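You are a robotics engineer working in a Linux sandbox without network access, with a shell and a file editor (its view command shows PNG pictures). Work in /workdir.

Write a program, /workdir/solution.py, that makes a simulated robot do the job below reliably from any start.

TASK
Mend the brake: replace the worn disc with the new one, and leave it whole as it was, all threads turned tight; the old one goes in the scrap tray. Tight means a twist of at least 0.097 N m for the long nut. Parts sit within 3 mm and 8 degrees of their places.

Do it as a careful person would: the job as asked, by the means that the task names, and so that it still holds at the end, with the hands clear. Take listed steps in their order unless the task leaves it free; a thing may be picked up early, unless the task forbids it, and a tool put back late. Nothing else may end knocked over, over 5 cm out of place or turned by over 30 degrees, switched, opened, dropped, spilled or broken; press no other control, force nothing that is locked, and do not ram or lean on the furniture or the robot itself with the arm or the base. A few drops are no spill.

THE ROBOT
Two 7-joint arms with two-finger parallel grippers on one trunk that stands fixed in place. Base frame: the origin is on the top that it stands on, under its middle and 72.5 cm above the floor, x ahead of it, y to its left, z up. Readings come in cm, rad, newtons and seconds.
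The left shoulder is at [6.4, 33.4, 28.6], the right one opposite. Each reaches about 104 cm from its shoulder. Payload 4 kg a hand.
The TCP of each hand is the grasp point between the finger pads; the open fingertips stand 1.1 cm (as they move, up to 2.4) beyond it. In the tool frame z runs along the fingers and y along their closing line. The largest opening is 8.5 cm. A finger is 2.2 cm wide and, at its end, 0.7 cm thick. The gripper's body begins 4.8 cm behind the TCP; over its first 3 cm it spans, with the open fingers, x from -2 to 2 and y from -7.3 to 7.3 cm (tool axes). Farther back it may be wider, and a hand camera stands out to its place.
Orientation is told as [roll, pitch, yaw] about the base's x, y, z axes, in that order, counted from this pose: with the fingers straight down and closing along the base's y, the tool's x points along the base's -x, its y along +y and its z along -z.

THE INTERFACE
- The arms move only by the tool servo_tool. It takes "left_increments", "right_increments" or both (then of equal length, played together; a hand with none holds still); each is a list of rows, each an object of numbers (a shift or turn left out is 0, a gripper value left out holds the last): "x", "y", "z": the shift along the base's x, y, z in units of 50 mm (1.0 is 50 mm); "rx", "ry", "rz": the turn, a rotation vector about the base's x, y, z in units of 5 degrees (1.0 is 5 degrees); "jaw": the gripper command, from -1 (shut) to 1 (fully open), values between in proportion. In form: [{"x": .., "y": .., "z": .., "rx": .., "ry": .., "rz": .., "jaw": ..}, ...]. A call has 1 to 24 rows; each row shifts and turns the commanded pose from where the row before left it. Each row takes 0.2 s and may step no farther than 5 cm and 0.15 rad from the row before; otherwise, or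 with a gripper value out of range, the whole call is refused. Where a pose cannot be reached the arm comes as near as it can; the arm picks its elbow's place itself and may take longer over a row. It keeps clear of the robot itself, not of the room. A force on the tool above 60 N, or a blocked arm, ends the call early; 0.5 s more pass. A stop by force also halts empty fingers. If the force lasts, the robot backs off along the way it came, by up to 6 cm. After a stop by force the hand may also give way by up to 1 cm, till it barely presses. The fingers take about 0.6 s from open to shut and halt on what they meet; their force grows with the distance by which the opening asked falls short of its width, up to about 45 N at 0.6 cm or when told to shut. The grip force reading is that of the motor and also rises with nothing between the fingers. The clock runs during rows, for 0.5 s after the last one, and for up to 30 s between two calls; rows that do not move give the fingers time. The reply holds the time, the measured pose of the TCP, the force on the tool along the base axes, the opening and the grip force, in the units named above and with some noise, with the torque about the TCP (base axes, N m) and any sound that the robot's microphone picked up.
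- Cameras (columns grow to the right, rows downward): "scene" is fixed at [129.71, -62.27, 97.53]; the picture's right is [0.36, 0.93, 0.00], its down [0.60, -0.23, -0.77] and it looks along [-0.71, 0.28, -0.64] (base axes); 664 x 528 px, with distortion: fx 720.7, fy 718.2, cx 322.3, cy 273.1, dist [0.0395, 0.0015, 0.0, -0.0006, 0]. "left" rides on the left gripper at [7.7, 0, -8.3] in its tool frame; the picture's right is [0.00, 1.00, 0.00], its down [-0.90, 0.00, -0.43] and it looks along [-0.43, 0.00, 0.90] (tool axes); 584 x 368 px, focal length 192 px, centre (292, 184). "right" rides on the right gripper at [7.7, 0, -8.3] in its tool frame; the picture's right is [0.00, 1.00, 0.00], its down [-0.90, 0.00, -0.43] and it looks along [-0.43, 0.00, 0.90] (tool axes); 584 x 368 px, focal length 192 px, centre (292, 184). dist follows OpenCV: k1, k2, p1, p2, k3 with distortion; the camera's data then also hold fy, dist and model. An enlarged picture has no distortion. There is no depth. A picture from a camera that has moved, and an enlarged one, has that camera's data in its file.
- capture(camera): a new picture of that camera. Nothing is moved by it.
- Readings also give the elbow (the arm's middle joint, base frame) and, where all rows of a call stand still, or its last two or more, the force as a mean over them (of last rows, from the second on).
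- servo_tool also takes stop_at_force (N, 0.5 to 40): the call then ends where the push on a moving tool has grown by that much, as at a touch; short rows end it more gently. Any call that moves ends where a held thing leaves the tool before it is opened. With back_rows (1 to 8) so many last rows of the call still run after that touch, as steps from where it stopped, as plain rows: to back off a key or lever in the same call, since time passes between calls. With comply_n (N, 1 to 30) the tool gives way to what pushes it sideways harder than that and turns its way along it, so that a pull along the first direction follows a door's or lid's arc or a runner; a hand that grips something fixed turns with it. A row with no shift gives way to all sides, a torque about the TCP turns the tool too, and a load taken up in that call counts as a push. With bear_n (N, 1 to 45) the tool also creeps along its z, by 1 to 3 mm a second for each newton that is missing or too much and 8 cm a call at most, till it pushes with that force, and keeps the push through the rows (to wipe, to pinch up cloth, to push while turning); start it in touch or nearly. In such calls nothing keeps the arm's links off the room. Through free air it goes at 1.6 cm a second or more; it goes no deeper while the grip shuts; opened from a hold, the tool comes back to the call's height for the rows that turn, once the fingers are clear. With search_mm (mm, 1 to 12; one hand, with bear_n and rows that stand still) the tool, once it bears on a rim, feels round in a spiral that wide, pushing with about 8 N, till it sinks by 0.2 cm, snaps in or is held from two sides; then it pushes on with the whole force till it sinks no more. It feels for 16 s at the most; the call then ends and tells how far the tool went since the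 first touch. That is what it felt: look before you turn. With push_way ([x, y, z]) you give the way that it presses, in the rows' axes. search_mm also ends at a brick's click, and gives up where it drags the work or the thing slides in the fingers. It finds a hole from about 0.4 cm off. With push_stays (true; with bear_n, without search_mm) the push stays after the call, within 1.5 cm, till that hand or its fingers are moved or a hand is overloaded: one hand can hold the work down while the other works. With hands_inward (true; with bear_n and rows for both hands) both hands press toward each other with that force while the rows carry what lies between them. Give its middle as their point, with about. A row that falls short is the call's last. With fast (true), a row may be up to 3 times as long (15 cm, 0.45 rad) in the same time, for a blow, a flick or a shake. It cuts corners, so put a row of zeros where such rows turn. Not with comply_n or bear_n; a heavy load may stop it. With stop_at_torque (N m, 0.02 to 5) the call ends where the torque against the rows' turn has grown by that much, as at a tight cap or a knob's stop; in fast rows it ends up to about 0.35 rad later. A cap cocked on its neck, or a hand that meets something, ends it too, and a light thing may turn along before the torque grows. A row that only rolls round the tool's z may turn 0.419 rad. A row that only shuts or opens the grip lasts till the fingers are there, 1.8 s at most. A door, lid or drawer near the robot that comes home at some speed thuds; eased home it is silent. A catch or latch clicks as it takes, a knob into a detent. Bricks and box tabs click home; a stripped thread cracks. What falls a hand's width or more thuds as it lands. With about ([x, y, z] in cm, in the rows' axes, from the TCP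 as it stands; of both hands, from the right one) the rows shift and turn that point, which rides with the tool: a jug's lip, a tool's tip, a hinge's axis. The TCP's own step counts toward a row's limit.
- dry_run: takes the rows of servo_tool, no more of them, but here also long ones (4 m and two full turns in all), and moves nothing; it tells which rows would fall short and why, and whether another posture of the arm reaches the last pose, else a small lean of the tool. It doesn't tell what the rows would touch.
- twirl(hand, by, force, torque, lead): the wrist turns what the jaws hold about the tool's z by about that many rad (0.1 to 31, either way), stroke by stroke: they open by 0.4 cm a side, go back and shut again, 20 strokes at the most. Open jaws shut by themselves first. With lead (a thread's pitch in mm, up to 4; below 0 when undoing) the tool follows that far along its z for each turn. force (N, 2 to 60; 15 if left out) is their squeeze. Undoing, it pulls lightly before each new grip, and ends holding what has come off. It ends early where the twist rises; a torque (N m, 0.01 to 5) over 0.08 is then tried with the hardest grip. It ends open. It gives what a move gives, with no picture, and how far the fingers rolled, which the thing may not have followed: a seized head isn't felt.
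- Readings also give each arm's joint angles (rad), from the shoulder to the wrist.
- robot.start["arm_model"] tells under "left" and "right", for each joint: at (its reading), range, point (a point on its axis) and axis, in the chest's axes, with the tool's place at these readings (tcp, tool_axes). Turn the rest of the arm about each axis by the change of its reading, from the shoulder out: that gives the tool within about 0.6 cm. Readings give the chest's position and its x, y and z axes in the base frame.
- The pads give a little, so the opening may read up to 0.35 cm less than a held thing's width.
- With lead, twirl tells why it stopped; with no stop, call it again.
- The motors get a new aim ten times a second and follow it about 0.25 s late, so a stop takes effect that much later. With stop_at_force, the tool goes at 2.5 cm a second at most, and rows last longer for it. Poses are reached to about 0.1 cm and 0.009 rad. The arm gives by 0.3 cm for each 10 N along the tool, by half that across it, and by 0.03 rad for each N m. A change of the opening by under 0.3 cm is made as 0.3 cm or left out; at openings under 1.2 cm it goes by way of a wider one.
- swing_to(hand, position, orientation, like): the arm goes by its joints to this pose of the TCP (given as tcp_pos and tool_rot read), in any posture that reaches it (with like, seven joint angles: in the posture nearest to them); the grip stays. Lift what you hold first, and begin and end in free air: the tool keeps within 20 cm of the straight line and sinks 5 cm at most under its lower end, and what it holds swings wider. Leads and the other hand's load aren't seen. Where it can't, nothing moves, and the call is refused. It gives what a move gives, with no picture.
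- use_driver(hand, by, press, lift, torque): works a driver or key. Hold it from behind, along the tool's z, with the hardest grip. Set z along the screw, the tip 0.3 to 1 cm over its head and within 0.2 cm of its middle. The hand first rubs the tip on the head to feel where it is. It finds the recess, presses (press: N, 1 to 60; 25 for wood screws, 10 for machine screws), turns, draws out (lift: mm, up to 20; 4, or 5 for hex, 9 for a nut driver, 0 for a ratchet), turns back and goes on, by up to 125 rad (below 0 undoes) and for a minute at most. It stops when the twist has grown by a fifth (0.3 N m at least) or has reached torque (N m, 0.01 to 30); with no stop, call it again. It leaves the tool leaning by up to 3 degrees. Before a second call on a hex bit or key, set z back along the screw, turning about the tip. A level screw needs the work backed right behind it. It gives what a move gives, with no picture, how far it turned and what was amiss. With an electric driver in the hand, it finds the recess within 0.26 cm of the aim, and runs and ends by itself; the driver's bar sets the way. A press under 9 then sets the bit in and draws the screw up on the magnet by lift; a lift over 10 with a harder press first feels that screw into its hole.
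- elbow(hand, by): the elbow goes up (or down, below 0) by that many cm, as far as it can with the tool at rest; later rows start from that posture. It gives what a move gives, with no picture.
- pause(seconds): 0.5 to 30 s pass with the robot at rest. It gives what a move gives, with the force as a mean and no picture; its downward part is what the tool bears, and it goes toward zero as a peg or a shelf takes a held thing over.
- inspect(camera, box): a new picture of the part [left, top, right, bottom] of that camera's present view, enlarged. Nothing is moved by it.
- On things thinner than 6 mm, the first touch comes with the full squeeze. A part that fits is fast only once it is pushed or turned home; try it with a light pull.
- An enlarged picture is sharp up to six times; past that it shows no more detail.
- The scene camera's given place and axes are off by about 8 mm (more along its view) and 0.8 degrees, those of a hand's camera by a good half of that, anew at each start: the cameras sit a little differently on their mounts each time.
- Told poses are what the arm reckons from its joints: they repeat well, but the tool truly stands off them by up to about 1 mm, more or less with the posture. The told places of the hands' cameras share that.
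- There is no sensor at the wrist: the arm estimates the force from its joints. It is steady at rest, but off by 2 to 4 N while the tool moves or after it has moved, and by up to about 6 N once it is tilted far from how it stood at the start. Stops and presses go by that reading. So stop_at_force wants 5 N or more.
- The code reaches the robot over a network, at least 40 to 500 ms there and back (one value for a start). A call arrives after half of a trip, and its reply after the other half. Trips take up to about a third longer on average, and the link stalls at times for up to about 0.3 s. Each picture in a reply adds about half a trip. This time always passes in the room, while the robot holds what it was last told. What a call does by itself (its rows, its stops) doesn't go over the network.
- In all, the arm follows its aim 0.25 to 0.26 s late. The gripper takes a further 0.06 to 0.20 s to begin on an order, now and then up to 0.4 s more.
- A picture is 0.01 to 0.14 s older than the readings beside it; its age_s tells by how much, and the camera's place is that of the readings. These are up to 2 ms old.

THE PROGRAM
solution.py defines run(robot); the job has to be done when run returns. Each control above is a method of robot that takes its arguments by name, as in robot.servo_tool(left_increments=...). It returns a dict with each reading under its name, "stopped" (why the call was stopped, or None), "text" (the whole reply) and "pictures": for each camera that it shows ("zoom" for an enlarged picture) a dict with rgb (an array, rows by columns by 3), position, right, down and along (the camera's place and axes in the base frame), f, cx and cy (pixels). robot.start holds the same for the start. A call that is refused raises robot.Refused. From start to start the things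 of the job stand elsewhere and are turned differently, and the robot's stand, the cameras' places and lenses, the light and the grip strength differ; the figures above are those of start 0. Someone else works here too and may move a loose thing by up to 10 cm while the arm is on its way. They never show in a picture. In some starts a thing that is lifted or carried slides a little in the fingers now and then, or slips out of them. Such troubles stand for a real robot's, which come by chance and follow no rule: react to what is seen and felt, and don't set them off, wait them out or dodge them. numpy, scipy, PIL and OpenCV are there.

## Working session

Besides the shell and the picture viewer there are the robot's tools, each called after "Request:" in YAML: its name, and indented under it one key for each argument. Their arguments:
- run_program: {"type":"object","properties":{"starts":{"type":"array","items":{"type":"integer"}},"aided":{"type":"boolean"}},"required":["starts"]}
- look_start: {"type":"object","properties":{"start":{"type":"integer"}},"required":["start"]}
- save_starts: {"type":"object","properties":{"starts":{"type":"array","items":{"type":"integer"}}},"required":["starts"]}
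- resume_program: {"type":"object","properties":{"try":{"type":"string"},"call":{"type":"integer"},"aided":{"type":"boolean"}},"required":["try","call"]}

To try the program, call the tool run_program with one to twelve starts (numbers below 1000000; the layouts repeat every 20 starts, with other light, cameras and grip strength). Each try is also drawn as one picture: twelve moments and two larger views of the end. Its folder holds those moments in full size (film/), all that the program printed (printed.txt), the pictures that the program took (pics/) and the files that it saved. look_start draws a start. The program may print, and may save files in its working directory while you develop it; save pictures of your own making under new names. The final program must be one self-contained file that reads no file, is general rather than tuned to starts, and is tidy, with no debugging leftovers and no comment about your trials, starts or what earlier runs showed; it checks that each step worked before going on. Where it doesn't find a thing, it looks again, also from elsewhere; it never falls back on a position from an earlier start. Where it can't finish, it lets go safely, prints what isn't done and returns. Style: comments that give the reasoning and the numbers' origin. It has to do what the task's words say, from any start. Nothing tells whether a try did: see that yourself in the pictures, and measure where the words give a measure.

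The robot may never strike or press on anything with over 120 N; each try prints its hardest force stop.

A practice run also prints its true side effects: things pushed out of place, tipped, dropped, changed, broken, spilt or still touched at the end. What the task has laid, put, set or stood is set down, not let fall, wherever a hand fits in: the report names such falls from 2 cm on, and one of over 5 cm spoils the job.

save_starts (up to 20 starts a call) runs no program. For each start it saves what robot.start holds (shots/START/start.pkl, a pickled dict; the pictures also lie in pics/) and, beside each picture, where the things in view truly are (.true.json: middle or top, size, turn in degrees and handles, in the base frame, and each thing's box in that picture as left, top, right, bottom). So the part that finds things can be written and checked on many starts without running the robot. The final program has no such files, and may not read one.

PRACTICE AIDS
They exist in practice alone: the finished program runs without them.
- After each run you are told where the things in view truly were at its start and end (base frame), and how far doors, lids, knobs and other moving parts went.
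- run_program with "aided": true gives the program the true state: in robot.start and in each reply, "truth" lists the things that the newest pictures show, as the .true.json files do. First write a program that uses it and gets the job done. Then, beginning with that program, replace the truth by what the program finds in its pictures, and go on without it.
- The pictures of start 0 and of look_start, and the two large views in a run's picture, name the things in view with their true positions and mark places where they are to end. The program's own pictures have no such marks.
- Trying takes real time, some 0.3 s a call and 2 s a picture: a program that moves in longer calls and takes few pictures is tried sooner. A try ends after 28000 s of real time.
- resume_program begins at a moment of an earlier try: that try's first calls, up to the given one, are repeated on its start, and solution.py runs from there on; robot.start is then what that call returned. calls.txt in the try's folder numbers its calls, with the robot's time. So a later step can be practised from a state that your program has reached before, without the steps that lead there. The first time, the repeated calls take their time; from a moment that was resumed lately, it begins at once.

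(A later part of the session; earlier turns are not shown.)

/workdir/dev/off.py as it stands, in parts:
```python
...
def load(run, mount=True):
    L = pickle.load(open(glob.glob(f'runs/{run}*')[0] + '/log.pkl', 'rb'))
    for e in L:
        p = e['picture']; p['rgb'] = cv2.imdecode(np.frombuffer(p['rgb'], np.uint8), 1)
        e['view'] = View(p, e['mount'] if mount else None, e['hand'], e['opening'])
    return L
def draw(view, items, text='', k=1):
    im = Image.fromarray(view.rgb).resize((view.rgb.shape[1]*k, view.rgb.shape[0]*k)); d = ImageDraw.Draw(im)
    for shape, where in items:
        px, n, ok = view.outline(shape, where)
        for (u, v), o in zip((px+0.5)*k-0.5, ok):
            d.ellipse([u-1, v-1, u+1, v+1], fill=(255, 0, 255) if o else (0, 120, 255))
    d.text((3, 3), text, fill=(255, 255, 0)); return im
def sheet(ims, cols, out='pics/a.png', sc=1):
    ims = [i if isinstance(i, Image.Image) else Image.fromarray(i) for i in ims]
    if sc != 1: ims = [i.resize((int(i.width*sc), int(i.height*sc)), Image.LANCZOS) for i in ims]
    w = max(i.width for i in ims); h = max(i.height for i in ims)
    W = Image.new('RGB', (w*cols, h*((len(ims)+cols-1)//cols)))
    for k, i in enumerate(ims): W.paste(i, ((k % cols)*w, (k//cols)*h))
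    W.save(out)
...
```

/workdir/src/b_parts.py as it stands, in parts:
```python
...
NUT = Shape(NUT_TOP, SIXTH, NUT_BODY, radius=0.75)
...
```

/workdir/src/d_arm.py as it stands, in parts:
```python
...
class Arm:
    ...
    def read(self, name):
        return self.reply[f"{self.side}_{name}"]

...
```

Request:
run_program:
  starts: [61,62,63,64,65,66,67,68,69,70,71,72]

```text
start 61: the program ran to its end; ended at 285 s after 49 calls; force stops 0; side effects: none; picture: runs/022_start61/film.png
truly, at the start (base frame, cm): new disc middle [31.2, -17.4, 1.1], turned 9.0 degrees; brake hood middle [55.0, -18.0, 14.0], turned 0.0 degrees; scrap tray top [85.7, -13.1, 0.4], turned -14.0 degrees; leaflet middle [48.1, 11.7, 13.3], turned -14.0 degrees
truly, at the end (base frame, cm): new disc middle [31.2, -17.4, 1.1], turned 9.0 degrees; brake magnet middle [55.0, -17.0, 13.3], turned 0.0 degrees; long nut middle [55.0, -13.0, 15.1], turned 39.0 degrees; long nut middle [50.7, -20.5, 14.4], turned 0.0 degrees; long nut middle [59.3, -20.5, 14.4], turned 0.0 degrees; brake hood middle [21.0, -6.0, 4.3], turned 45.0 degrees; worn disc middle [55.0, -18.0, 11.6], turned 0.0 degrees; scrap tray top [85.7, -13.1, 0.4], turned -14.0 degrees; leaflet middle [48.1, 11.7, 13.3], turned -14.0 degrees
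Stopped: there is no free place on the bench for the long nut 1. Not done: take off the long nut 1; take off the long nut 2; take off the long nut 3; take off the magnet; put the worn disc in the scrap tray; fit the new disc; fit the magnet; fit the long nut 1; fit the long nut 2; fit the long nut 3; fit the hood

start 62: the program ran to its end; ended at 1480 s after 235 calls; force stops 0; side effects: none; picture: runs/022_start62/film.png
truly, at the start (base frame, cm): new disc middle [29.6, -9.5, 1.1], turned 143.0 degrees; brake hood middle [45.0, -18.0, 14.0], turned 0.0 degrees; scrap tray top [73.1, -24.3, 0.4], turned -11.0 degrees; leaflet middle [34.3, 11.9, 13.3], turned 12.0 degrees
truly, at the end (base frame, cm): new disc middle [45.0, -18.0, 11.6], turned 119.0 degrees; brake hood middle [45.0, -18.0, 14.0], turned 0.0 degrees; worn disc middle [73.1, -24.3, 1.5], turned -25.0 degrees; scrap tray top [73.2, -24.3, 0.4], turned -11.0 degrees; leaflet middle [34.3, 11.9, 13.3], turned 12.0 degrees

start 63: the program ran to its end; ended at 1464 s after 235 calls; force stops 0; side effects: none; picture: runs/022_start63/film.png
truly, at the start (base frame, cm): new disc middle [25.8, -24.3, 1.1], turned -57.0 degrees; brake hood middle [45.0, -18.0, 14.0], turned 0.0 degrees; scrap tray top [63.5, -13.6, 0.4], turned 4.0 degrees; scrap tray middle [63.5, -13.6, 1.8], turned 4.0 degrees; leaflet middle [27.9, 12.9, 13.3], turned 0.0 degrees
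truly, at the end (base frame, cm): brake hood middle [45.0, -18.0, 14.0], turned 3.0 degrees; worn disc middle [63.5, -13.5, 1.5], turned -11.0 degrees; scrap tray top [63.5, -13.6, 0.4], turned 4.0 degrees; scrap tray middle [63.5, -13.6, 1.8], turned 4.0 degrees; leaflet middle [27.9, 12.9, 13.3], turned 0.0 degrees
Trying again: the long nut 2 slipped out of the fingers.

start 64: the program ran to its end; ended at 1483 s after 239 calls; force stops 0; side effects: none; picture: runs/022_start64/film.png
truly, at the start (base frame, cm): new disc middle [17.6, -21.5, 1.1], turned 166.0 degrees; brake hood middle [45.0, -18.0, 14.0], turned 0.0 degrees; scrap tray top [78.0, -17.5, 0.4], turned -18.0 degrees; leaflet middle [32.4, 10.2, 13.3], turned 17.0 degrees
truly, at the end (base frame, cm): brake hood middle [45.0, -18.0, 14.0], turned 0.0 degrees; worn disc middle [75.8, -16.7, 1.5], turned -18.0 degrees; scrap tray top [78.0, -17.5, 0.4], turned -18.0 degrees; leaflet middle [32.4, 10.2, 13.3], turned 17.0 degrees

start 65: the program ran to its end; ended at 299 s after 53 calls; force stops 0; side effects: none; picture: runs/022_start65/film.png
truly, at the start (base frame, cm): new disc middle [34.4, -28.5, 1.1], turned 52.0 degrees; brake hood middle [55.0, -18.0, 14.0], turned 0.0 degrees; scrap tray top [88.9, -16.1, 0.4], turned 7.0 degrees; leaflet middle [60.1, 17.5, 13.3], turned 12.0 degrees
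truly, at the end (base frame, cm): new disc middle [34.4, -28.5, 1.1], turned 52.0 degrees; brake magnet middle [55.0, -17.0, 13.3], turned 0.0 degrees; long nut middle [55.0, -13.0, 15.1], turned 40.0 degrees; long nut middle [50.7, -20.5, 14.4], turned 0.0 degrees; long nut middle [59.3, -20.5, 14.4], turned 0.0 degrees; brake hood middle [30.0, -3.1, 4.3], turned 45.0 degrees; worn disc middle [55.0, -18.0, 11.6], turned 0.0 degrees; scrap tray top [88.9, -16.1, 0.4], turned 7.0 degrees; leaflet middle [60.1, 17.5, 13.3], turned 12.0 degrees
Stopped: there is no free place on the bench for the long nut 1. Not done: take off the long nut 1; take off the long nut 2; take off the long nut 3; take off the magnet; put the worn disc in the scrap tray; fit the new disc; fit the magnet; fit the long nut 1; fit the long nut 2; fit the long nut 3; fit the hood

start 66: the program ran to its end; ended at 1474 s after 238 calls; force stops 0; side effects: none; picture: runs/022_start66/film.png
truly, at the start (base frame, cm): new disc middle [15.7, -22.7, 1.1], turned 153.0 degrees; brake hood middle [35.0, -18.0, 14.0], turned 0.0 degrees; scrap tray top [62.7, -23.3, 0.4], turned 4.0 degrees; leaflet middle [35.4, 8.7, 13.3], turned 18.0 degrees
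truly, at the end (base frame, cm): brake hood middle [35.0, -18.0, 14.0], turned -1.0 degrees; worn disc middle [62.8, -23.3, 1.5], turned -11.0 degrees; scrap tray top [62.7, -23.3, 0.4], turned 4.0 degrees; leaflet middle [35.4, 8.7, 13.3], turned 18.0 degrees

start 67: the program ran to its end; ended at 525 s after 77 calls; force stops 0; side effects: none; picture: runs/022_start67/film.png
truly, at the start (base frame, cm): new disc middle [32.5, -32.4, 1.1], turned -42.0 degrees; brake hood middle [35.0, -18.0, 14.0], turned 0.0 degrees; scrap tray top [67.4, -28.3, 0.4], turned 4.0 degrees; leaflet middle [30.7, 5.5, 13.3], turned -11.0 degrees
truly, at the end (base frame, cm): new disc middle [32.5, -32.4, 1.1], turned -42.0 degrees; brake magnet middle [35.0, -17.0, 13.3], turned 0.0 degrees; long nut middle [50.0, -17.0, 1.0], turned -120.0 degrees; long nut middle [56.3, -22.9, 0.7], turned 178.0 degrees; long nut middle [39.3, -20.5, 14.4], turned 1.0 degrees; brake hood middle [64.0, -9.1, 4.3], turned 0.0 degrees; worn disc middle [35.0, -18.0, 11.6], turned 0.0 degrees; scrap tray top [67.4, -28.3, 0.4], turned 4.0 degrees; leaflet middle [30.7, 5.5, 13.3], turned -11.0 degrees
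Trying again: the right hand is held up.
Stopped: there is no free place on the bench for the long nut 2. Not done: take off the long nut 2; take off the long nut 3; take off the magnet; put the worn disc in the scrap tray; fit the new disc; fit the magnet; fit the long nut 1; fit the long nut 2; fit the long nut 3; fit the hood

start 68: the program ran to its end; ended at 1538 s after 231 calls; force stops 0; side effects: none; picture: runs/022_start68/film.png
truly, at the start (base frame, cm): new disc middle [22.0, -29.5, 1.1], turned 73.0 degrees; brake hood middle [45.0, -18.0, 14.0], turned 0.0 degrees; scrap tray top [72.0, -16.4, 0.4], turned 12.0 degrees; leaflet middle [41.6, 4.8, 13.3], turned -3.0 degrees
truly, at the end (base frame, cm): new disc middle [45.0, -18.0, 11.6], turned 61.0 degrees; brake hood middle [45.0, -18.0, 14.0], turned 0.0 degrees; worn disc middle [72.0, -16.4, 1.5], turned -3.0 degrees; scrap tray top [72.0, -16.4, 0.4], turned 12.0 degrees; leaflet middle [41.6, 4.8, 13.3], turned -3.0 degrees

start 69: the program ran to its end; ended at 1480 s after 369 calls; force stops 0; side effects: none; picture: runs/022_start69/film.png
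truly, at the start (base frame, cm): new disc middle [24.0, -14.0, 1.1], turned -177.0 degrees; brake hood middle [55.0, -18.0, 14.0], turned 0.0 degrees; scrap tray top [83.0, -20.4, 0.4], turned 38.0 degrees; leaflet middle [38.8, 16.0, 13.3], turned 11.0 degrees
truly, at the end (base frame, cm): new disc middle [55.0, -18.0, 11.6], turned 121.0 degrees; brake magnet middle [54.9, -16.9, 13.3], turned 0.0 degrees; long nut middle [55.0, -13.0, 14.3], turned 157.0 degrees; long nut middle [55.1, -3.1, 0.7], turned -30.0 degrees; long nut middle [48.1, -4.1, 1.0], turned -119.0 degrees; brake hood middle [37.1, -16.0, 4.3], turned 15.0 degrees; worn disc middle [82.9, -20.3, 1.5], turned -19.0 degrees; scrap tray top [83.0, -20.4, 0.4], turned 38.0 degrees; leaflet middle [38.8, 16.0, 13.3], turned 11.0 degrees
Trying again: the long nut 1 is not where it was.
Trying again: the long nut 2 slipped out of the fingers.
Trying again: the long nut 2 slipped out of the fingers.
Trying again: the long nut 2 slipped out of the fingers.
Stopped: the long nut 2 can't be brought to its place. Not done: fit the long nut 2; fit the long nut 3; fit the hood

start 70: the program ran to its end; ended at 1472 s after 241 calls; force stops 0; side effects: none; picture: runs/022_start70/film.png
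truly, at the start (base frame, cm): new disc middle [35.1, -12.0, 1.1], turned 48.0 degrees; brake hood middle [55.0, -18.0, 14.0], turned 0.0 degrees; scrap tray top [83.8, -12.1, 0.4], turned 1.0 degrees; leaflet middle [36.4, 9.7, 13.3], turned 5.0 degrees
truly, at the end (base frame, cm): new disc middle [55.0, -18.0, 11.6], turned 61.0 degrees; brake hood middle [55.0, -18.0, 14.0], turned 0.0 degrees; worn disc middle [81.6, -12.2, 1.5], turned -31.0 degrees; scrap tray top [83.8, -12.1, 0.4], turned 1.0 degrees; leaflet middle [36.4, 9.7, 13.3], turned 5.0 degrees
Trying again: the long nut 3 slipped out of the fingers.

start 71: the program ran to its end; ended at 1521 s after 254 calls; force stops 0; side effects: none; picture: runs/022_start71/film.png
truly, at the start (base frame, cm): new disc middle [23.2, -34.0, 1.1], turned -131.0 degrees; brake hood middle [13.0, -15.0, 14.0], turned 90.0 degrees; scrap tray top [16.6, 12.6, 0.4], turned 96.0 degrees
truly, at the end (base frame, cm): new disc middle [13.0, -15.0, 11.6], turned -148.0 degrees; brake hood middle [13.0, -15.0, 14.0], turned 88.0 degrees; worn disc middle [16.7, 12.7, 1.5], turned 66.0 degrees; scrap tray top [16.6, 12.6, 0.4], turned 96.0 degrees
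Trying again: the long nut 3 has slid too far in the fingers.

start 72: the program ran to its end; ended at 549 s after 82 calls; force stops 0; side effects: none; picture: runs/022_start72/film.png
truly, at the start (base frame, cm): new disc middle [24.1, -27.0, 1.1], turned -45.0 degrees; brake hood middle [45.0, -18.0, 14.0], turned 0.0 degrees; scrap tray top [74.5, -12.0, 0.4], turned -7.0 degrees; leaflet middle [33.7, 13.0, 13.3], turned -16.0 degrees
truly, at the end (base frame, cm): new disc middle [24.1, -27.0, 1.1], turned -45.0 degrees; brake magnet middle [45.0, -17.0, 13.3], turned 0.0 degrees; long nut middle [58.8, -11.1, 1.0], turned -149.0 degrees; long nut middle [33.5, -4.6, 0.7], turned -96.0 degrees; long nut middle [49.3, -20.5, 14.4], turned 0.0 degrees; brake hood middle [62.9, -27.1, 4.3], turned -15.0 degrees; worn disc middle [45.0, -18.0, 11.6], turned 0.0 degrees; scrap tray top [74.5, -12.0, 0.4], turned -7.0 degrees; leaflet middle [33.7, 13.0, 13.3], turned -16.0 degrees
Trying again: the right hand stopped 0.5 cm short: out of reach.
Stopped: there is no free place on the bench for the long nut 2. Not done: take off the long nut 2; take off the long nut 3; take off the magnet; put the worn disc in the scrap tray; fit the new disc; fit the magnet; fit the long nut 1; fit the long nut 2; fit the long nut 3; fit the hood
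```

```bash
cd /workdir && grep -n "STEP 4" runs/021_start40/log.txt; awk '/STEP 4/,0' runs/021_start40/log.txt | cut -c1-260 | head -50; echo; cat runs/022_start61/calls.txt | tail -22 | cut -c1-200
```

```text
177:STEP 4 take off the long nut 3
STEP 4 take off the long nut 3
 best_hold(long nut 3) -> [0.0,0.0,3.25]@[180.0,0.0,0.0] 
  #90 618s travel<_chaos_travel<pick n16  p[39.28,-20.57,21.65] r[-0.005,0.002,3.136] F[0.3,-0.5,-0.1] o2.39 q[-0.3,0.3,-0.9,1.9,0.3,1.0,-0.7]  
   look 31 look 
     locate ([39.27,-20.64,13.35]@[-0.2,0.0,0.0],0.89)
  #92 619s go<pick<take_off n1  p[39.25,-20.52,19.63] r[-0.006,0.0,3.138] F[-0.1,-0.4,1.0] o2.39 q[-0.3,0.4,-0.8,1.9,0.3,1.0,-0.7]  
  #93 620s go<pick<take_off n1  p[39.35,-20.66,19.63] r[-0.006,0.002,3.138] F[0.1,0.5,0.3] o2.39 q[-0.3,0.4,-0.8,1.9,0.3,1.0,-0.7]  
  #94 622s lower<pick<take_off n8 {'stop_at_force': 6.0} p[39.31,-20.66,16.57] r[0.004,-0.004,3.138] F[-0.2,-0.7,1.4] o2.39 q[-0.3,0.4,-0.8,2.0,0.4,0.9,-0.8]  
  #95 623s jaw<pick<take_off n1  p[39.31,-20.52,16.59] r[0.0,-0.002,3.14] F[0.9,2.1,1.0] o1.27 q[-0.3,0.4,-0.8,2.0,0.4,0.9,-0.8]  
 pick(long nut 3) -> True 
  #96 697s twirl<unscrew<take_off n0 {'by': -31,'lead': -1.25} p[39.33,-20.5,16.93] r[0.0,-0.01,1.216] F[0.4,-0.4,-1.1] o2.11 q[-0.5,0.9,-1.6,2.0,0.9,1.3,3.0]  ['fingers rolled: -16.93', 'strokes: 6']
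  #97 763s twirl<unscrew<take_off n0 {'by': -31,'lead': -1.25} p[39.32,-20.55,17.17] r[0.007,-0.002,1.216] F[0.1,0.5,-0.8] o2.11 q[-0.5,0.8,-1.5,2.0,0.9,1.3,3.1]  ['fingers rolled: -12.566', 'strokes: 5']
  #98 812s twirl<unscrew<take_off n0 {'by': -31,'lead': -1.25} p[39.33,-20.53,17.88] r[0.007,0.003,1.215] F[0.1,0.7,-0.2] o1.27 q[-0.5,0.9,-1.6,2.0,0.9,1.4,3.0] it has come off its thread and is still held ['fingers rolled: -9.425', 'strokes: 4']
  #99 814s rise<lift<take_off n5  p[39.3,-20.53,19.32] r[0.007,0.003,1.215] F[-0.6,-0.3,-1.8] o1.27 q[-0.5,1.0,-1.7,1.9,1.0,1.5,2.9]  
   look 32 check_grasp [('nut', (39.3, -20.5, 17.1), 70.0, 1)]
 check_grasp long nut 3 0.52/0.91 fit [1.59,0.01,-1.26]@[-179.9,83.0,-0.4] was [0.03,-0.0,-3.24]@[179.9,-0.1,0.0] CHANGED [1.59,0.01,-1.26]@[-179.9,83.0,-0.4]
 best_goal() -> None 
 TROUBLE in park there is no free place on the bench for the long nut 3
 TROUBLE in take_off there is no free place on the bench for the long nut 3
  #101 817s rise<lift<free_hand n5  p[39.3,-20.52,20.88] r[0.005,0.003,1.215] F[0.1,-0.8,-0.5] o1.27 q[-0.5,1.0,-1.7,1.9,0.9,1.5,3.0]  
   look 33 check_grasp [('nut', (39.3, -20.5, 18.6), 70.0, 1)]
 check_grasp long nut 3 0.91/0.91 fit [1.54,0.01,-1.24]@[-179.7,83.6,-0.2] was [1.59,0.01,-1.26]@[-179.9,83.0,-0.4] 
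 best_goal() -> None 
 TROUBLE in park there is no free place on the bench for the long nut 3
  #103 820s lower<finish n24 {'stop_at_force': 6.0} p[39.34,-20.48,17.35] r[0.005,0.005,1.215] F[0.8,-1.1,2.1] o1.27 q[-0.5,1.0,-1.7,2.0,1.0,1.4,2.9] stopped in row 9 (right hand): the force on the tool changed by as much as was asked; the commanded pose now l
  #104 821s lower<finish n24 {'stop_at_force': 6.0} p[39.34,-20.48,17.35] r[0.005,0.005,1.215] F[0.3,-1.0,1.9] o1.27 q[-0.5,1.0,-1.7,2.0,1.0,1.4,2.9] stopped in row 3 (right hand): the force on the tool changed by as much as was asked; the commanded pose now l
  #105 822s jaw<let_go<finish n1  p[39.34,-20.48,17.35] r[0.005,0.005,1.215] F[0.3,-0.9,1.5] o2.39 q[-0.5,1.0,-1.7,2.0,1.0,1.4,2.9]  
  #106 824s go<let_go<finish n6  p[39.29,-20.51,22.41] r[0.005,0.003,1.215] F[0.5,-0.7,-0.4] o2.39 q[-0.5,1.0,-1.8,1.9,0.9,1.6,2.9]  
  #107 829s travel<_chaos_travel<withdraw n24  p[36.06,-18.9,33.85] r[0.005,-0.003,-1.52] F[0.4,-0.4,-0.1] o2.39 q[-0.6,0.2,-1.3,1.7,0.2,1.4,0.9]  
  #108 832s travel<_chaos_travel<withdraw n10  p[34.63,-18.31,37.97] r[0.004,0.004,-2.669] F[0.4,0.0,-0.6] o2.39 q[-0.5,0.1,-1.1,1.6,0.1,1.5,-0.1]  
  #109 836s swing<withdraw<finish n0  p[34.75,-18.3,37.94] r[0.003,-0.003,-2.667] F[1.3,-0.7,-0.4] o2.39 q[0.3,0.0,-0.2,1.6,0.0,1.5,-0.0]  
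 withdraw() -> None 
cpu 80.041533835

28 61.9 s servo_tool
29 62.0 s inspect
30 66.9 s servo_tool
31 67.0 s inspect
32 69.9 s servo_tool
33 70.0 s inspect
34 71.0 s servo_tool
35 73.2 s servo_tool
36 74.2 s servo_tool
37 148.6 s twirl
38 216.3 s twirl
39 265.9 s twirl
40 267.6 s servo_tool
41 267.6 s inspect
42 270.7 s servo_tool
43 270.8 s inspect
44 273.6 s servo_tool
45 274.7 s servo_tool
46 275.7 s servo_tool
47 277.5 s servo_tool
48 282.9 s servo_tool
49 284.8 s servo_tool
```

View /workdir/runs/022_start67/film.png

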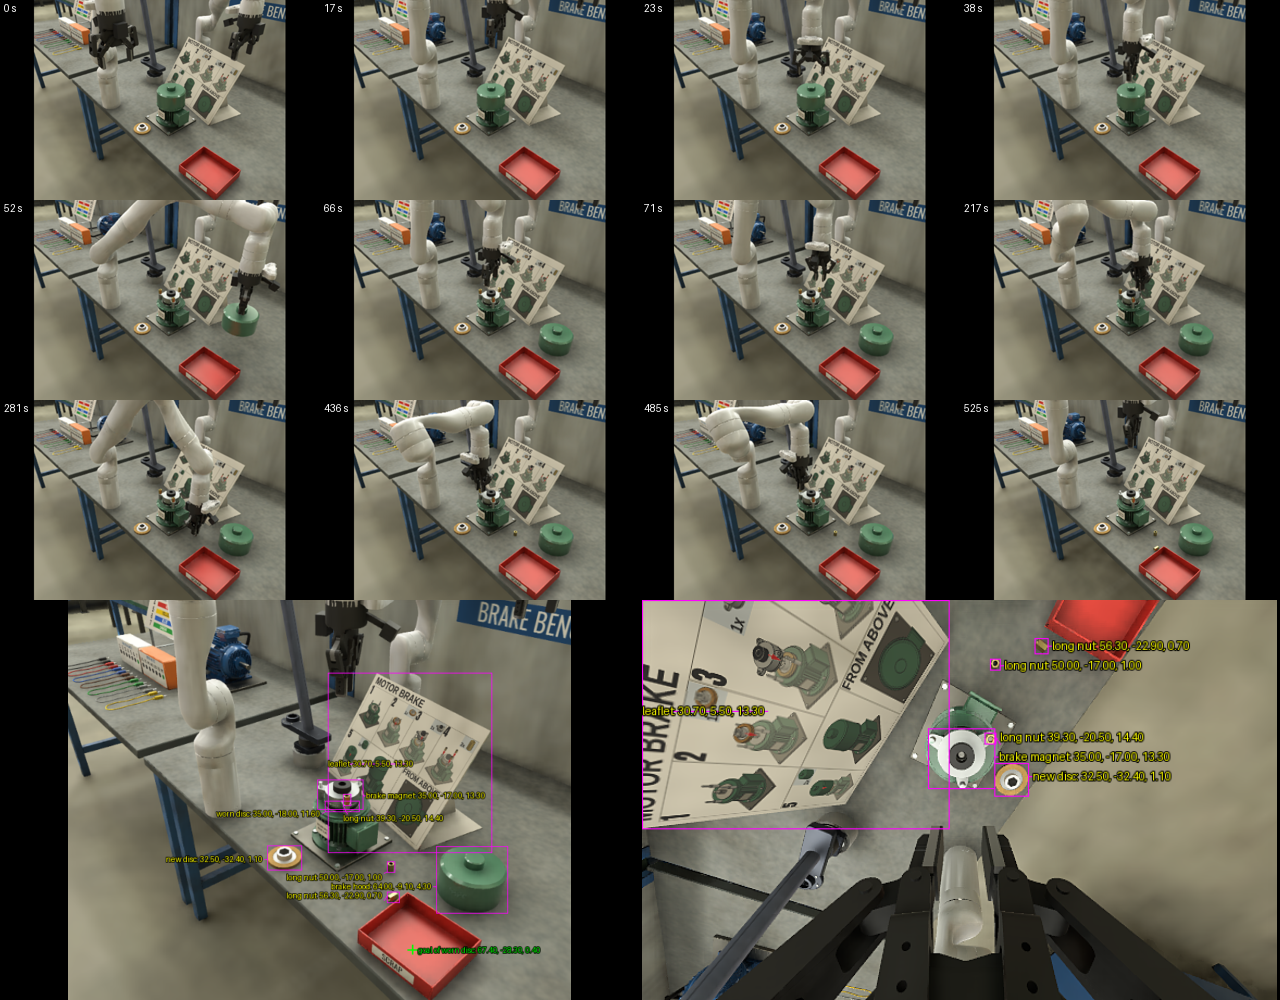

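```bash
cd /workdir && cat dev/off.py off.sh; grep -h "check_grasp long" runs/02[01]_start*/log.txt | awk '{print $5}' | tr '/' ' ' | sort -n | awk '{printf "%s/%s ", $1,$2} END {print ""}' | fold -w 200
```

```text
# offline helpers (exec'd after the modules)
import pickle, glob, json, time, sys
from PIL import Image, ImageDraw
np.set_printoptions(precision=3, suppress=True, linewidth=200)
def load(run, mount=True):
    L = pickle.load(open(glob.glob(f'runs/{run}*')[0] + '/log.pkl', 'rb'))
    for e in L:
        p = e['picture']; p['rgb'] = cv2.imdecode(np.frombuffer(p['rgb'], np.uint8), 1)
        e['view'] = View(p, e['mount'] if mount else None, e['hand'], e['opening'])
    return L
def draw(view, items, text='', k=1):
    im = Image.fromarray(view.rgb).resize((view.rgb.shape[1]*k, view.rgb.shape[0]*k)); d = ImageDraw.Draw(im)
    for shape, where in items:
        px, n, ok = view.outline(shape, where)
        for (u, v), o in zip((px+0.5)*k-0.5, ok):
            d.ellipse([u-1, v-1, u+1, v+1], fill=(255, 0, 255) if o else (0, 120, 255))
    d.text((3, 3), text, fill=(255, 255, 0)); return im
def sheet(ims, cols, out='pics/a.png', sc=1):
    ims = [i if isinstance(i, Image.Image) else Image.fromarray(i) for i in ims]
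    if sc != 1: ims = [i.resize((int(i.width*sc), int(i.height*sc)), Image.LANCZOS) for i in ims]
    w = max(i.width for i in ims); h = max(i.height for i in ims)
    W = Image.new('RGB', (w*cols, h*((len(ims)+cols-1)//cols)))
    for k, i in enumerate(ims): W.paste(i, ((k % cols)*w, (k//cols)*h))
    W.save(out)
def truth(e, name):
    for t in e['truth'] or []:
        if t['name'] == name and 'centre' in t: return t
def stage1(s):
    L = load(f'01[34]_start{s}/'[:-1] + '/'[:0]) if False else None
    d = [g for g in glob.glob('runs/01[34]_start*') if g.endswith(f'_start{s}')][0]
    L = pickle.load(open(d + '/log.pkl', 'rb')); m = L[-1]['mount']
    for e in L:
        p = e['picture']; p['rgb'] = cv2.imdecode(np.frombuffer(p['rgb'], np.uint8), 1)
        e['view'] = View(p, m, e['hand'], e['opening'])
    T = {}
    for c in ('scene', 'left', 'right'):
        for t in json.load(open(f'shots/{s}/pics/000_{c}.true.json'))['things']: T.setdefault(t['name'], t)
    h = T['brake hood']
    return L, pose([*h['centre'][:2], 0], np.radians(h['yaw'])), T
def true_pose(t, z=0):
    return pose([*t.get('centre', t.get('top'))[:2], z], np.radians(t['yaw']))
class FakeRobot:
    def __init__(self, s): self.start = pickle.load(open(f'shots/{s}/start.pkl', 'rb'))
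def scene(s):
    """A Job as it stands after the survey, rebuilt from the first stage's logs."""
    L, hood, T = stage1(s)
    job = Job(FakeRobot(s)); place = place_of(hood)
    job.arm = arm = sorted(job.arms, key=lambda arm: abs(flat(place - arm.shoulder) - 42))[0]
    over = [e['view'] for e in L if e['point'] is None][:2]
    job.hood.mount(pose(place + UP * HOOD_SEAT))
    job.new.pose = true_pose(T['new disc']); job.tray.pose = true_pose(T['scrap tray'])
    job.bench = Bench(hood, over, job.things, [a.shoulder for a in job.arms])
    return job, over, T
def map_image(job, over, extra=(), k=1):
    b = job.bench
    img = np.zeros(b.points.shape, np.float32); n = np.zeros(b.points.shape[:2] + (1,), np.float32)
    for v in over:
        px = v.project(b.points); ok = (v.framed(px) & ~v.behind_fingers(b.points))[..., None]
        img += v.sample(v.rgb, px) * ok; n += ok
    img = img / np.maximum(n, 1)
    img[b.to_unknown == 0] = img[b.to_unknown == 0] * 0.6 + [100, 0, 0]
    img[b.to_edge == 0] = img[b.to_edge == 0] * 0.6 + [0, 0, 100]
    reach = np.linalg.norm((b.points - job.arm.shoulder)[..., :2], axis=2)
    for r in (30, 68): img[abs(reach - r) < 0.15] = (0, 255, 255)
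    img[abs(b.distance(b.points - UP * 50, b.solids() + b.stand)) < 0.15] = (255, 255, 0)
    for p, r in extra: img[abs(np.linalg.norm((b.points - p)[..., :2], axis=2) - r) < 0.2] = (255, 0, 255)
    return img.clip(0, 255).astype(np.uint8)[::-1, ::-1][40:-40, 40:-40]
#!/bin/bash
# usage: off.sh < script : runs a script after the program's modules and the offline helpers
cd /workdir; cat src/*.py dev/off.py - > /tmp/off_$$.py; python3 /tmp/off_$$.py "$@"; rm /tmp/off_$$.py
0.19/0.83 0.20/0.90 0.33/0.93 0.45/0.88 0.45/1.00 0.48/0.87 0.48/0.88 0.48/0.91 0.48/0.93 0.49/0.90 0.49/0.92 0.52/0.89 0.52/0.91 0.52/0.93 0.53/0.90 0.53/0.90 0.54/0.88 0.54/0.96 0.56/0.90 0.65/0.95 
0.67/0.90 0.67/0.93 0.68/0.88 0.70/0.92 0.71/0.71 0.71/0.71 0.72/0.72 0.75/0.75 0.75/0.75 0.76/0.76 0.78/0.78 0.78/0.78 0.78/0.78 0.78/0.78 0.79/0.79 0.79/0.79 0.79/0.79 0.79/0.79 0.80/0.80 0.80/0.80 
0.80/0.80 0.80/0.80 0.80/0.80 0.80/0.80 0.80/0.80 0.80/0.80 0.81/0.81 0.81/0.81 0.81/0.81 0.81/0.81 0.81/0.81 0.81/0.81 0.81/0.81 0.81/0.81 0.81/0.81 0.81/0.81 0.82/0.82 0.82/0.82 0.82/0.82 0.82/0.82 
0.82/0.82 0.82/0.82 0.82/0.82 0.83/0.83 0.83/0.83 0.83/0.83 0.83/0.83 0.83/0.83 0.83/0.83 0.83/0.83 0.83/0.83 0.83/0.83 0.83/0.83 0.83/0.83 0.84/0.84 0.84/0.84 0.84/0.84 0.84/0.84 0.84/0.84 0.84/0.84 
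0.84/0.84 0.84/0.84 0.84/0.84 0.85/0.85 0.85/0.85 0.85/0.85 0.85/0.85 0.85/0.85 0.85/0.85 0.85/0.85 0.85/0.85 0.85/0.85 0.86/0.86 0.86/0.86 0.86/0.86 0.86/0.86 0.86/0.86 0.86/0.86 0.86/0.86 0.86/0.86 
0.86/0.86 0.86/0.86 0.86/0.86 0.86/0.86 0.86/0.86 0.86/0.86 0.86/0.86 0.86/0.86 0.87/0.87 0.87/0.87 0.87/0.87 0.87/0.87 0.87/0.87 0.87/0.87 0.87/0.87 0.87/0.87 0.87/0.87 0.87/0.87 0.87/0.87 0.87/0.87 
0.87/0.87 0.87/0.87 0.88/0.88 0.88/0.88 0.88/0.88 0.88/0.88 0.88/0.88 0.88/0.88 0.88/0.88 0.88/0.88 0.88/0.88 0.88/0.88 0.88/0.88 0.88/0.88 0.88/0.88 0.88/0.88 0.89/0.89 0.89/0.89 0.89/0.89 0.89/0.89 
0.89/0.89 0.89/0.89 0.89/0.89 0.89/0.89 0.89/0.89 0.89/0.89 0.89/0.89 0.90/0.90 0.90/0.90 0.90/0.90 0.90/0.90 0.90/0.90 0.90/0.90 0.90/0.90 0.90/0.90 0.90/0.90 0.90/0.90 0.90/0.90 0.91/0.91 0.91/0.91 
0.91/0.91 0.91/0.91 0.91/0.91 0.91/0.91 0.91/0.91 0.91/0.91 0.91/0.91 0.91/0.91 0.91/0.91 0.91/0.91 0.91/0.91 0.92/0.92 0.92/0.92 0.92/0.92 0.92/0.92 0.92/0.92 0.93/0.93 0.93/0.93 0.93/0.93 0.93/0.93 
0.93/0.93 0.93/0.93 0.93/0.93 0.93/0.93 0.93/0.93 0.93/0.93 0.93/0.93 0.93/0.93 0.93/0.93 0.93/0.93 0.93/0.93 0.94/0.94 0.94/0.94 0.94/0.94 0.94/0.94 0.94/0.94 0.94/0.94 0.94/0.94 0.94/0.94 0.94/0.94 
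0.95/0.95 0.95/0.95 0.95/0.95 0.95/0.95 0.95/0.95 0.95/0.95 0.95/0.95 0.95/0.95 0.95/0.95 0.95/0.95 0.95/0.95 0.95/0.95 0.95/0.95 0.95/0.95 0.95/0.95 0.95/0.95 0.96/0.96 0.96/0.96 0.96/0.96 0.96/0.96 
0.96/0.96 0.97/0.97 0.97/0.97 0.98/0.98 0.98/0.98 0.98/0.98 0.99/0.99 0.99/0.99 0.99/0.99 0.99/0.99 0.99/0.99 1.00/1.00 
```

```bash
cd /workdir && grep -H "check_grasp long" runs/02[01]_start*/log.txt -B1 | grep -B1 -E " 0\.[0-6][0-9]/" | grep -v '^--' | sed 's/runs\///; s/log.txt.//' | cut -c1-220 | paste - - | sed 's/check_grasp//g; s/CHANGED.*/CH/' | cut -c1-260
./off.sh <<'E'
import re
ims=[]
for d in sorted(glob.glob('runs/02[01]_start*')):
    lines=open(d+'/log.txt').read().split('\n')
    L=None
    for i,l in enumerate(lines):
        m=re.match(r' check_grasp long nut \d (0\.\d+)/',l)
        if m and float(m.group(1))<0.69:
            k=int(lines[i-1].split()[1])
            L=L or load(d[5:])
            e=L[k]
            ims.append(draw(e['view'],[(NUT,e['hand']@e['grasp'])],f'{d[5:]} {k} {m.group(1)}'))
sheet(ims,5,sc=0.62)
E
```

```text
020_start20/   look 12  [('nut', (35.0, -13.0, 16.6), 30.0, 0)]	020_start20/  long nut 1 0.56/0.90 fit [-0.03,0.05,-3.43]@[119.3,1.8,-1.0] was [0.03,0.0,-3.23]@[119.9,0.1,0.2] CH
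020_start20/   look 16  [('nut', (30.6, -20.5, 16.6), 91.0, 1)]	020_start20/  long nut 2 0.19/0.83 fit [0.05,0.04,-3.77]@[-179.9,-1.2,1.6] was [0.07,-0.0,-3.22]@[179.9,0.1,-0.2] CH
020_start20/   look 20  [('nut', (39.3, -20.5, 16.8), 71.0, 0)]	020_start20/  long nut 3 0.48/0.91 fit [0.04,0.04,-3.51]@[-179.7,-0.5,1.9] was [0.05,-0.0,-3.26]@[-180.0,-0.2,0.1] CH
020_start28/   look 21  [('nut', (49.4, -20.5, 17.1), 47.0, 0)]	020_start28/  long nut 3 0.54/0.96 fit [0.14,0.02,-3.25]@[-179.6,-0.4,0.9] was [-0.02,-0.0,-3.29]@[-179.8,-0.0,0.1] CH
020_start29/   look 13  [('nut', (68.9, -14.2, 5.4), -179.0, 1)]	020_start29/  long nut 1 0.67/0.90 fit [0.0,-0.01,-2.88]@[-179.4,2.4,-0.9] was [0.05,-0.0,-3.27]@[-180.0,0.0,0.0] CH
020_start31/   look 21  [('nut', (23.8, -26.9, 5.0), 0.0, 1)]	020_start31/  long nut 3 0.48/0.93 fit [-0.1,0.06,-3.21]@[119.5,2.0,0.5] was [-0.01,0.0,-3.18]@[120.4,-0.3,-0.0] 
020_start33/   look 17  [('nut', (37.1, -20.3, 5.3), -119.0, 0)]	020_start33/  long nut 2 0.49/0.90 fit [0.02,0.02,-3.15]@[179.7,-0.8,1.3] was [-0.02,-0.0,-3.33]@[179.8,0.2,-0.3] CH
020_start35/   look 13  [('nut', (32.0, -26.1, 5.1), -59.0, 1)]	020_start35/  long nut 1 0.52/0.93 fit [-0.12,0.03,-3.26]@[-119.4,-0.2,1.5] was [0.1,-0.0,-3.33]@[-120.0,0.2,0.1] 
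020_start35/   look 17  [('nut', (32.9, -15.1, 5.3), 120.0, 1)]	020_start35/  long nut 2 0.52/0.89 fit [0.02,0.07,-3.1]@[179.7,0.7,1.3] was [-0.05,-0.0,-3.28]@[-179.8,0.1,0.0] CH
020_start38/   look 12  [('nut', (55.0, -13.1, 16.7), -138.0, 1)]	020_start38/  long nut 1 0.20/0.90 fit [-0.09,0.01,-3.56]@[179.9,1.0,0.1] was [0.05,-0.0,-3.25]@[180.0,-0.0,-0.1] CH
020_start38/   look 16  [('nut', (50.7, -20.5, 16.6), 49.0, 0)]	020_start38/  long nut 2 0.48/0.87 fit [-0.01,-0.03,-3.76]@[-179.7,-1.2,0.3] was [-0.02,-0.0,-3.25]@[-179.7,0.0,-0.2] CH
020_start38/   look 20  [('nut', (59.3, -20.5, 16.7), 21.0, 0)]	020_start38/  long nut 3 0.33/0.93 fit [-0.11,-0.02,-3.53]@[-179.5,2.2,-1.1] was [0.0,-0.0,-3.27]@[179.9,0.4,-0.3] CH
020_start39/   look 20  [('nut', (49.3, -20.6, 17.0), 47.0, 1)]	020_start39/  long nut 3 0.67/0.93 fit [-0.08,0.02,-3.3]@[179.6,1.4,0.2] was [0.02,-0.0,-3.28]@[-179.9,0.2,0.1] CH
021_start40/   look 32  [('nut', (39.3, -20.5, 17.1), 70.0, 1)]	021_start40/  long nut 3 0.52/0.91 fit [1.59,0.01,-1.26]@[-179.9,83.0,-0.4] was [0.03,-0.0,-3.24]@[179.9,-0.1,0.0] CH
021_start41/   look 12  [('nut', (55.0, -13.0, 17.1), 38.0, 0)]	021_start41/  long nut 1 0.45/0.88 fit [-0.07,-0.05,-3.37]@[-179.5,-1.3,-1.3] was [0.01,-0.0,-3.2]@[-179.9,-0.2,-0.1] 
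021_start41/   look 13  [('nut', (70.0, -22.2, 5.4), -179.0, 1)]	021_start41/  long nut 1 0.48/0.88 fit [-0.03,0.08,-3.4]@[-179.7,-1.5,0.9] was [0.01,-0.0,-3.2]@[-179.9,-0.2,-0.1] CH
021_start44/   look 33  [('nut', (45.0, -13.1, 17.3), 58.0, 0)]	021_start44/  long nut 1 0.45/1.00 fit [0.04,0.01,-2.99]@[179.9,0.9,0.5] was [-0.06,-0.0,-3.2]@[-179.8,0.1,-0.1] CH
021_start47/   look 51  [('nut', (30.6, -20.6, 17.1), 99.0, 1)]	021_start47/  long nut 2 0.68/0.88 fit [-0.08,-0.06,-3.33]@[-179.6,-0.2,-0.1] was [0.09,-0.0,-3.25]@[179.9,-0.2,-0.1] 
021_start47/   look 52  [('nut', (49.9, -16.2, 5.4), -179.0, 1)]	021_start47/  long nut 2 0.49/0.92 fit [0.48,0.03,-3.53]@[178.7,-47.6,1.4] was [0.09,-0.0,-3.25]@[179.9,-0.2,-0.1] CH
021_start47/   look 53  [('nut', (51.2, -16.3, 7.2), -179.0, 46)]	021_start47/  long nut 2 0.65/0.95 fit [-0.05,0.01,-3.26]@[179.3,0.1,1.9] was [0.48,0.03,-3.53]@[178.7,-47.6,1.4] CH
021_start54/   look 14  [('nut', (45.0, -13.0, 17.1), 120.0, 1)]	021_start54/  long nut 1 0.53/0.90 fit [-0.06,0.0,-3.61]@[-119.9,-0.7,-1.5] was [-0.02,-0.0,-3.21]@[-120.1,0.2,-0.1] CH
021_start54/   look 18  [('nut', (40.7, -20.5, 17.1), 70.0, 0)]	021_start54/  long nut 2 0.54/0.88 fit [-0.04,0.0,-3.53]@[179.3,0.2,1.0] was [-0.01,-0.0,-3.25]@[179.6,0.1,-0.0] CH
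021_start54/   look 22  [('nut', (49.3, -20.5, 17.1), 46.0, 1)]	021_start54/  long nut 3 0.53/0.90 fit [-0.15,-0.03,-3.5]@[179.4,0.2,2.1] was [-0.05,-0.0,-3.27]@[179.6,0.1,-0.1] CH
```

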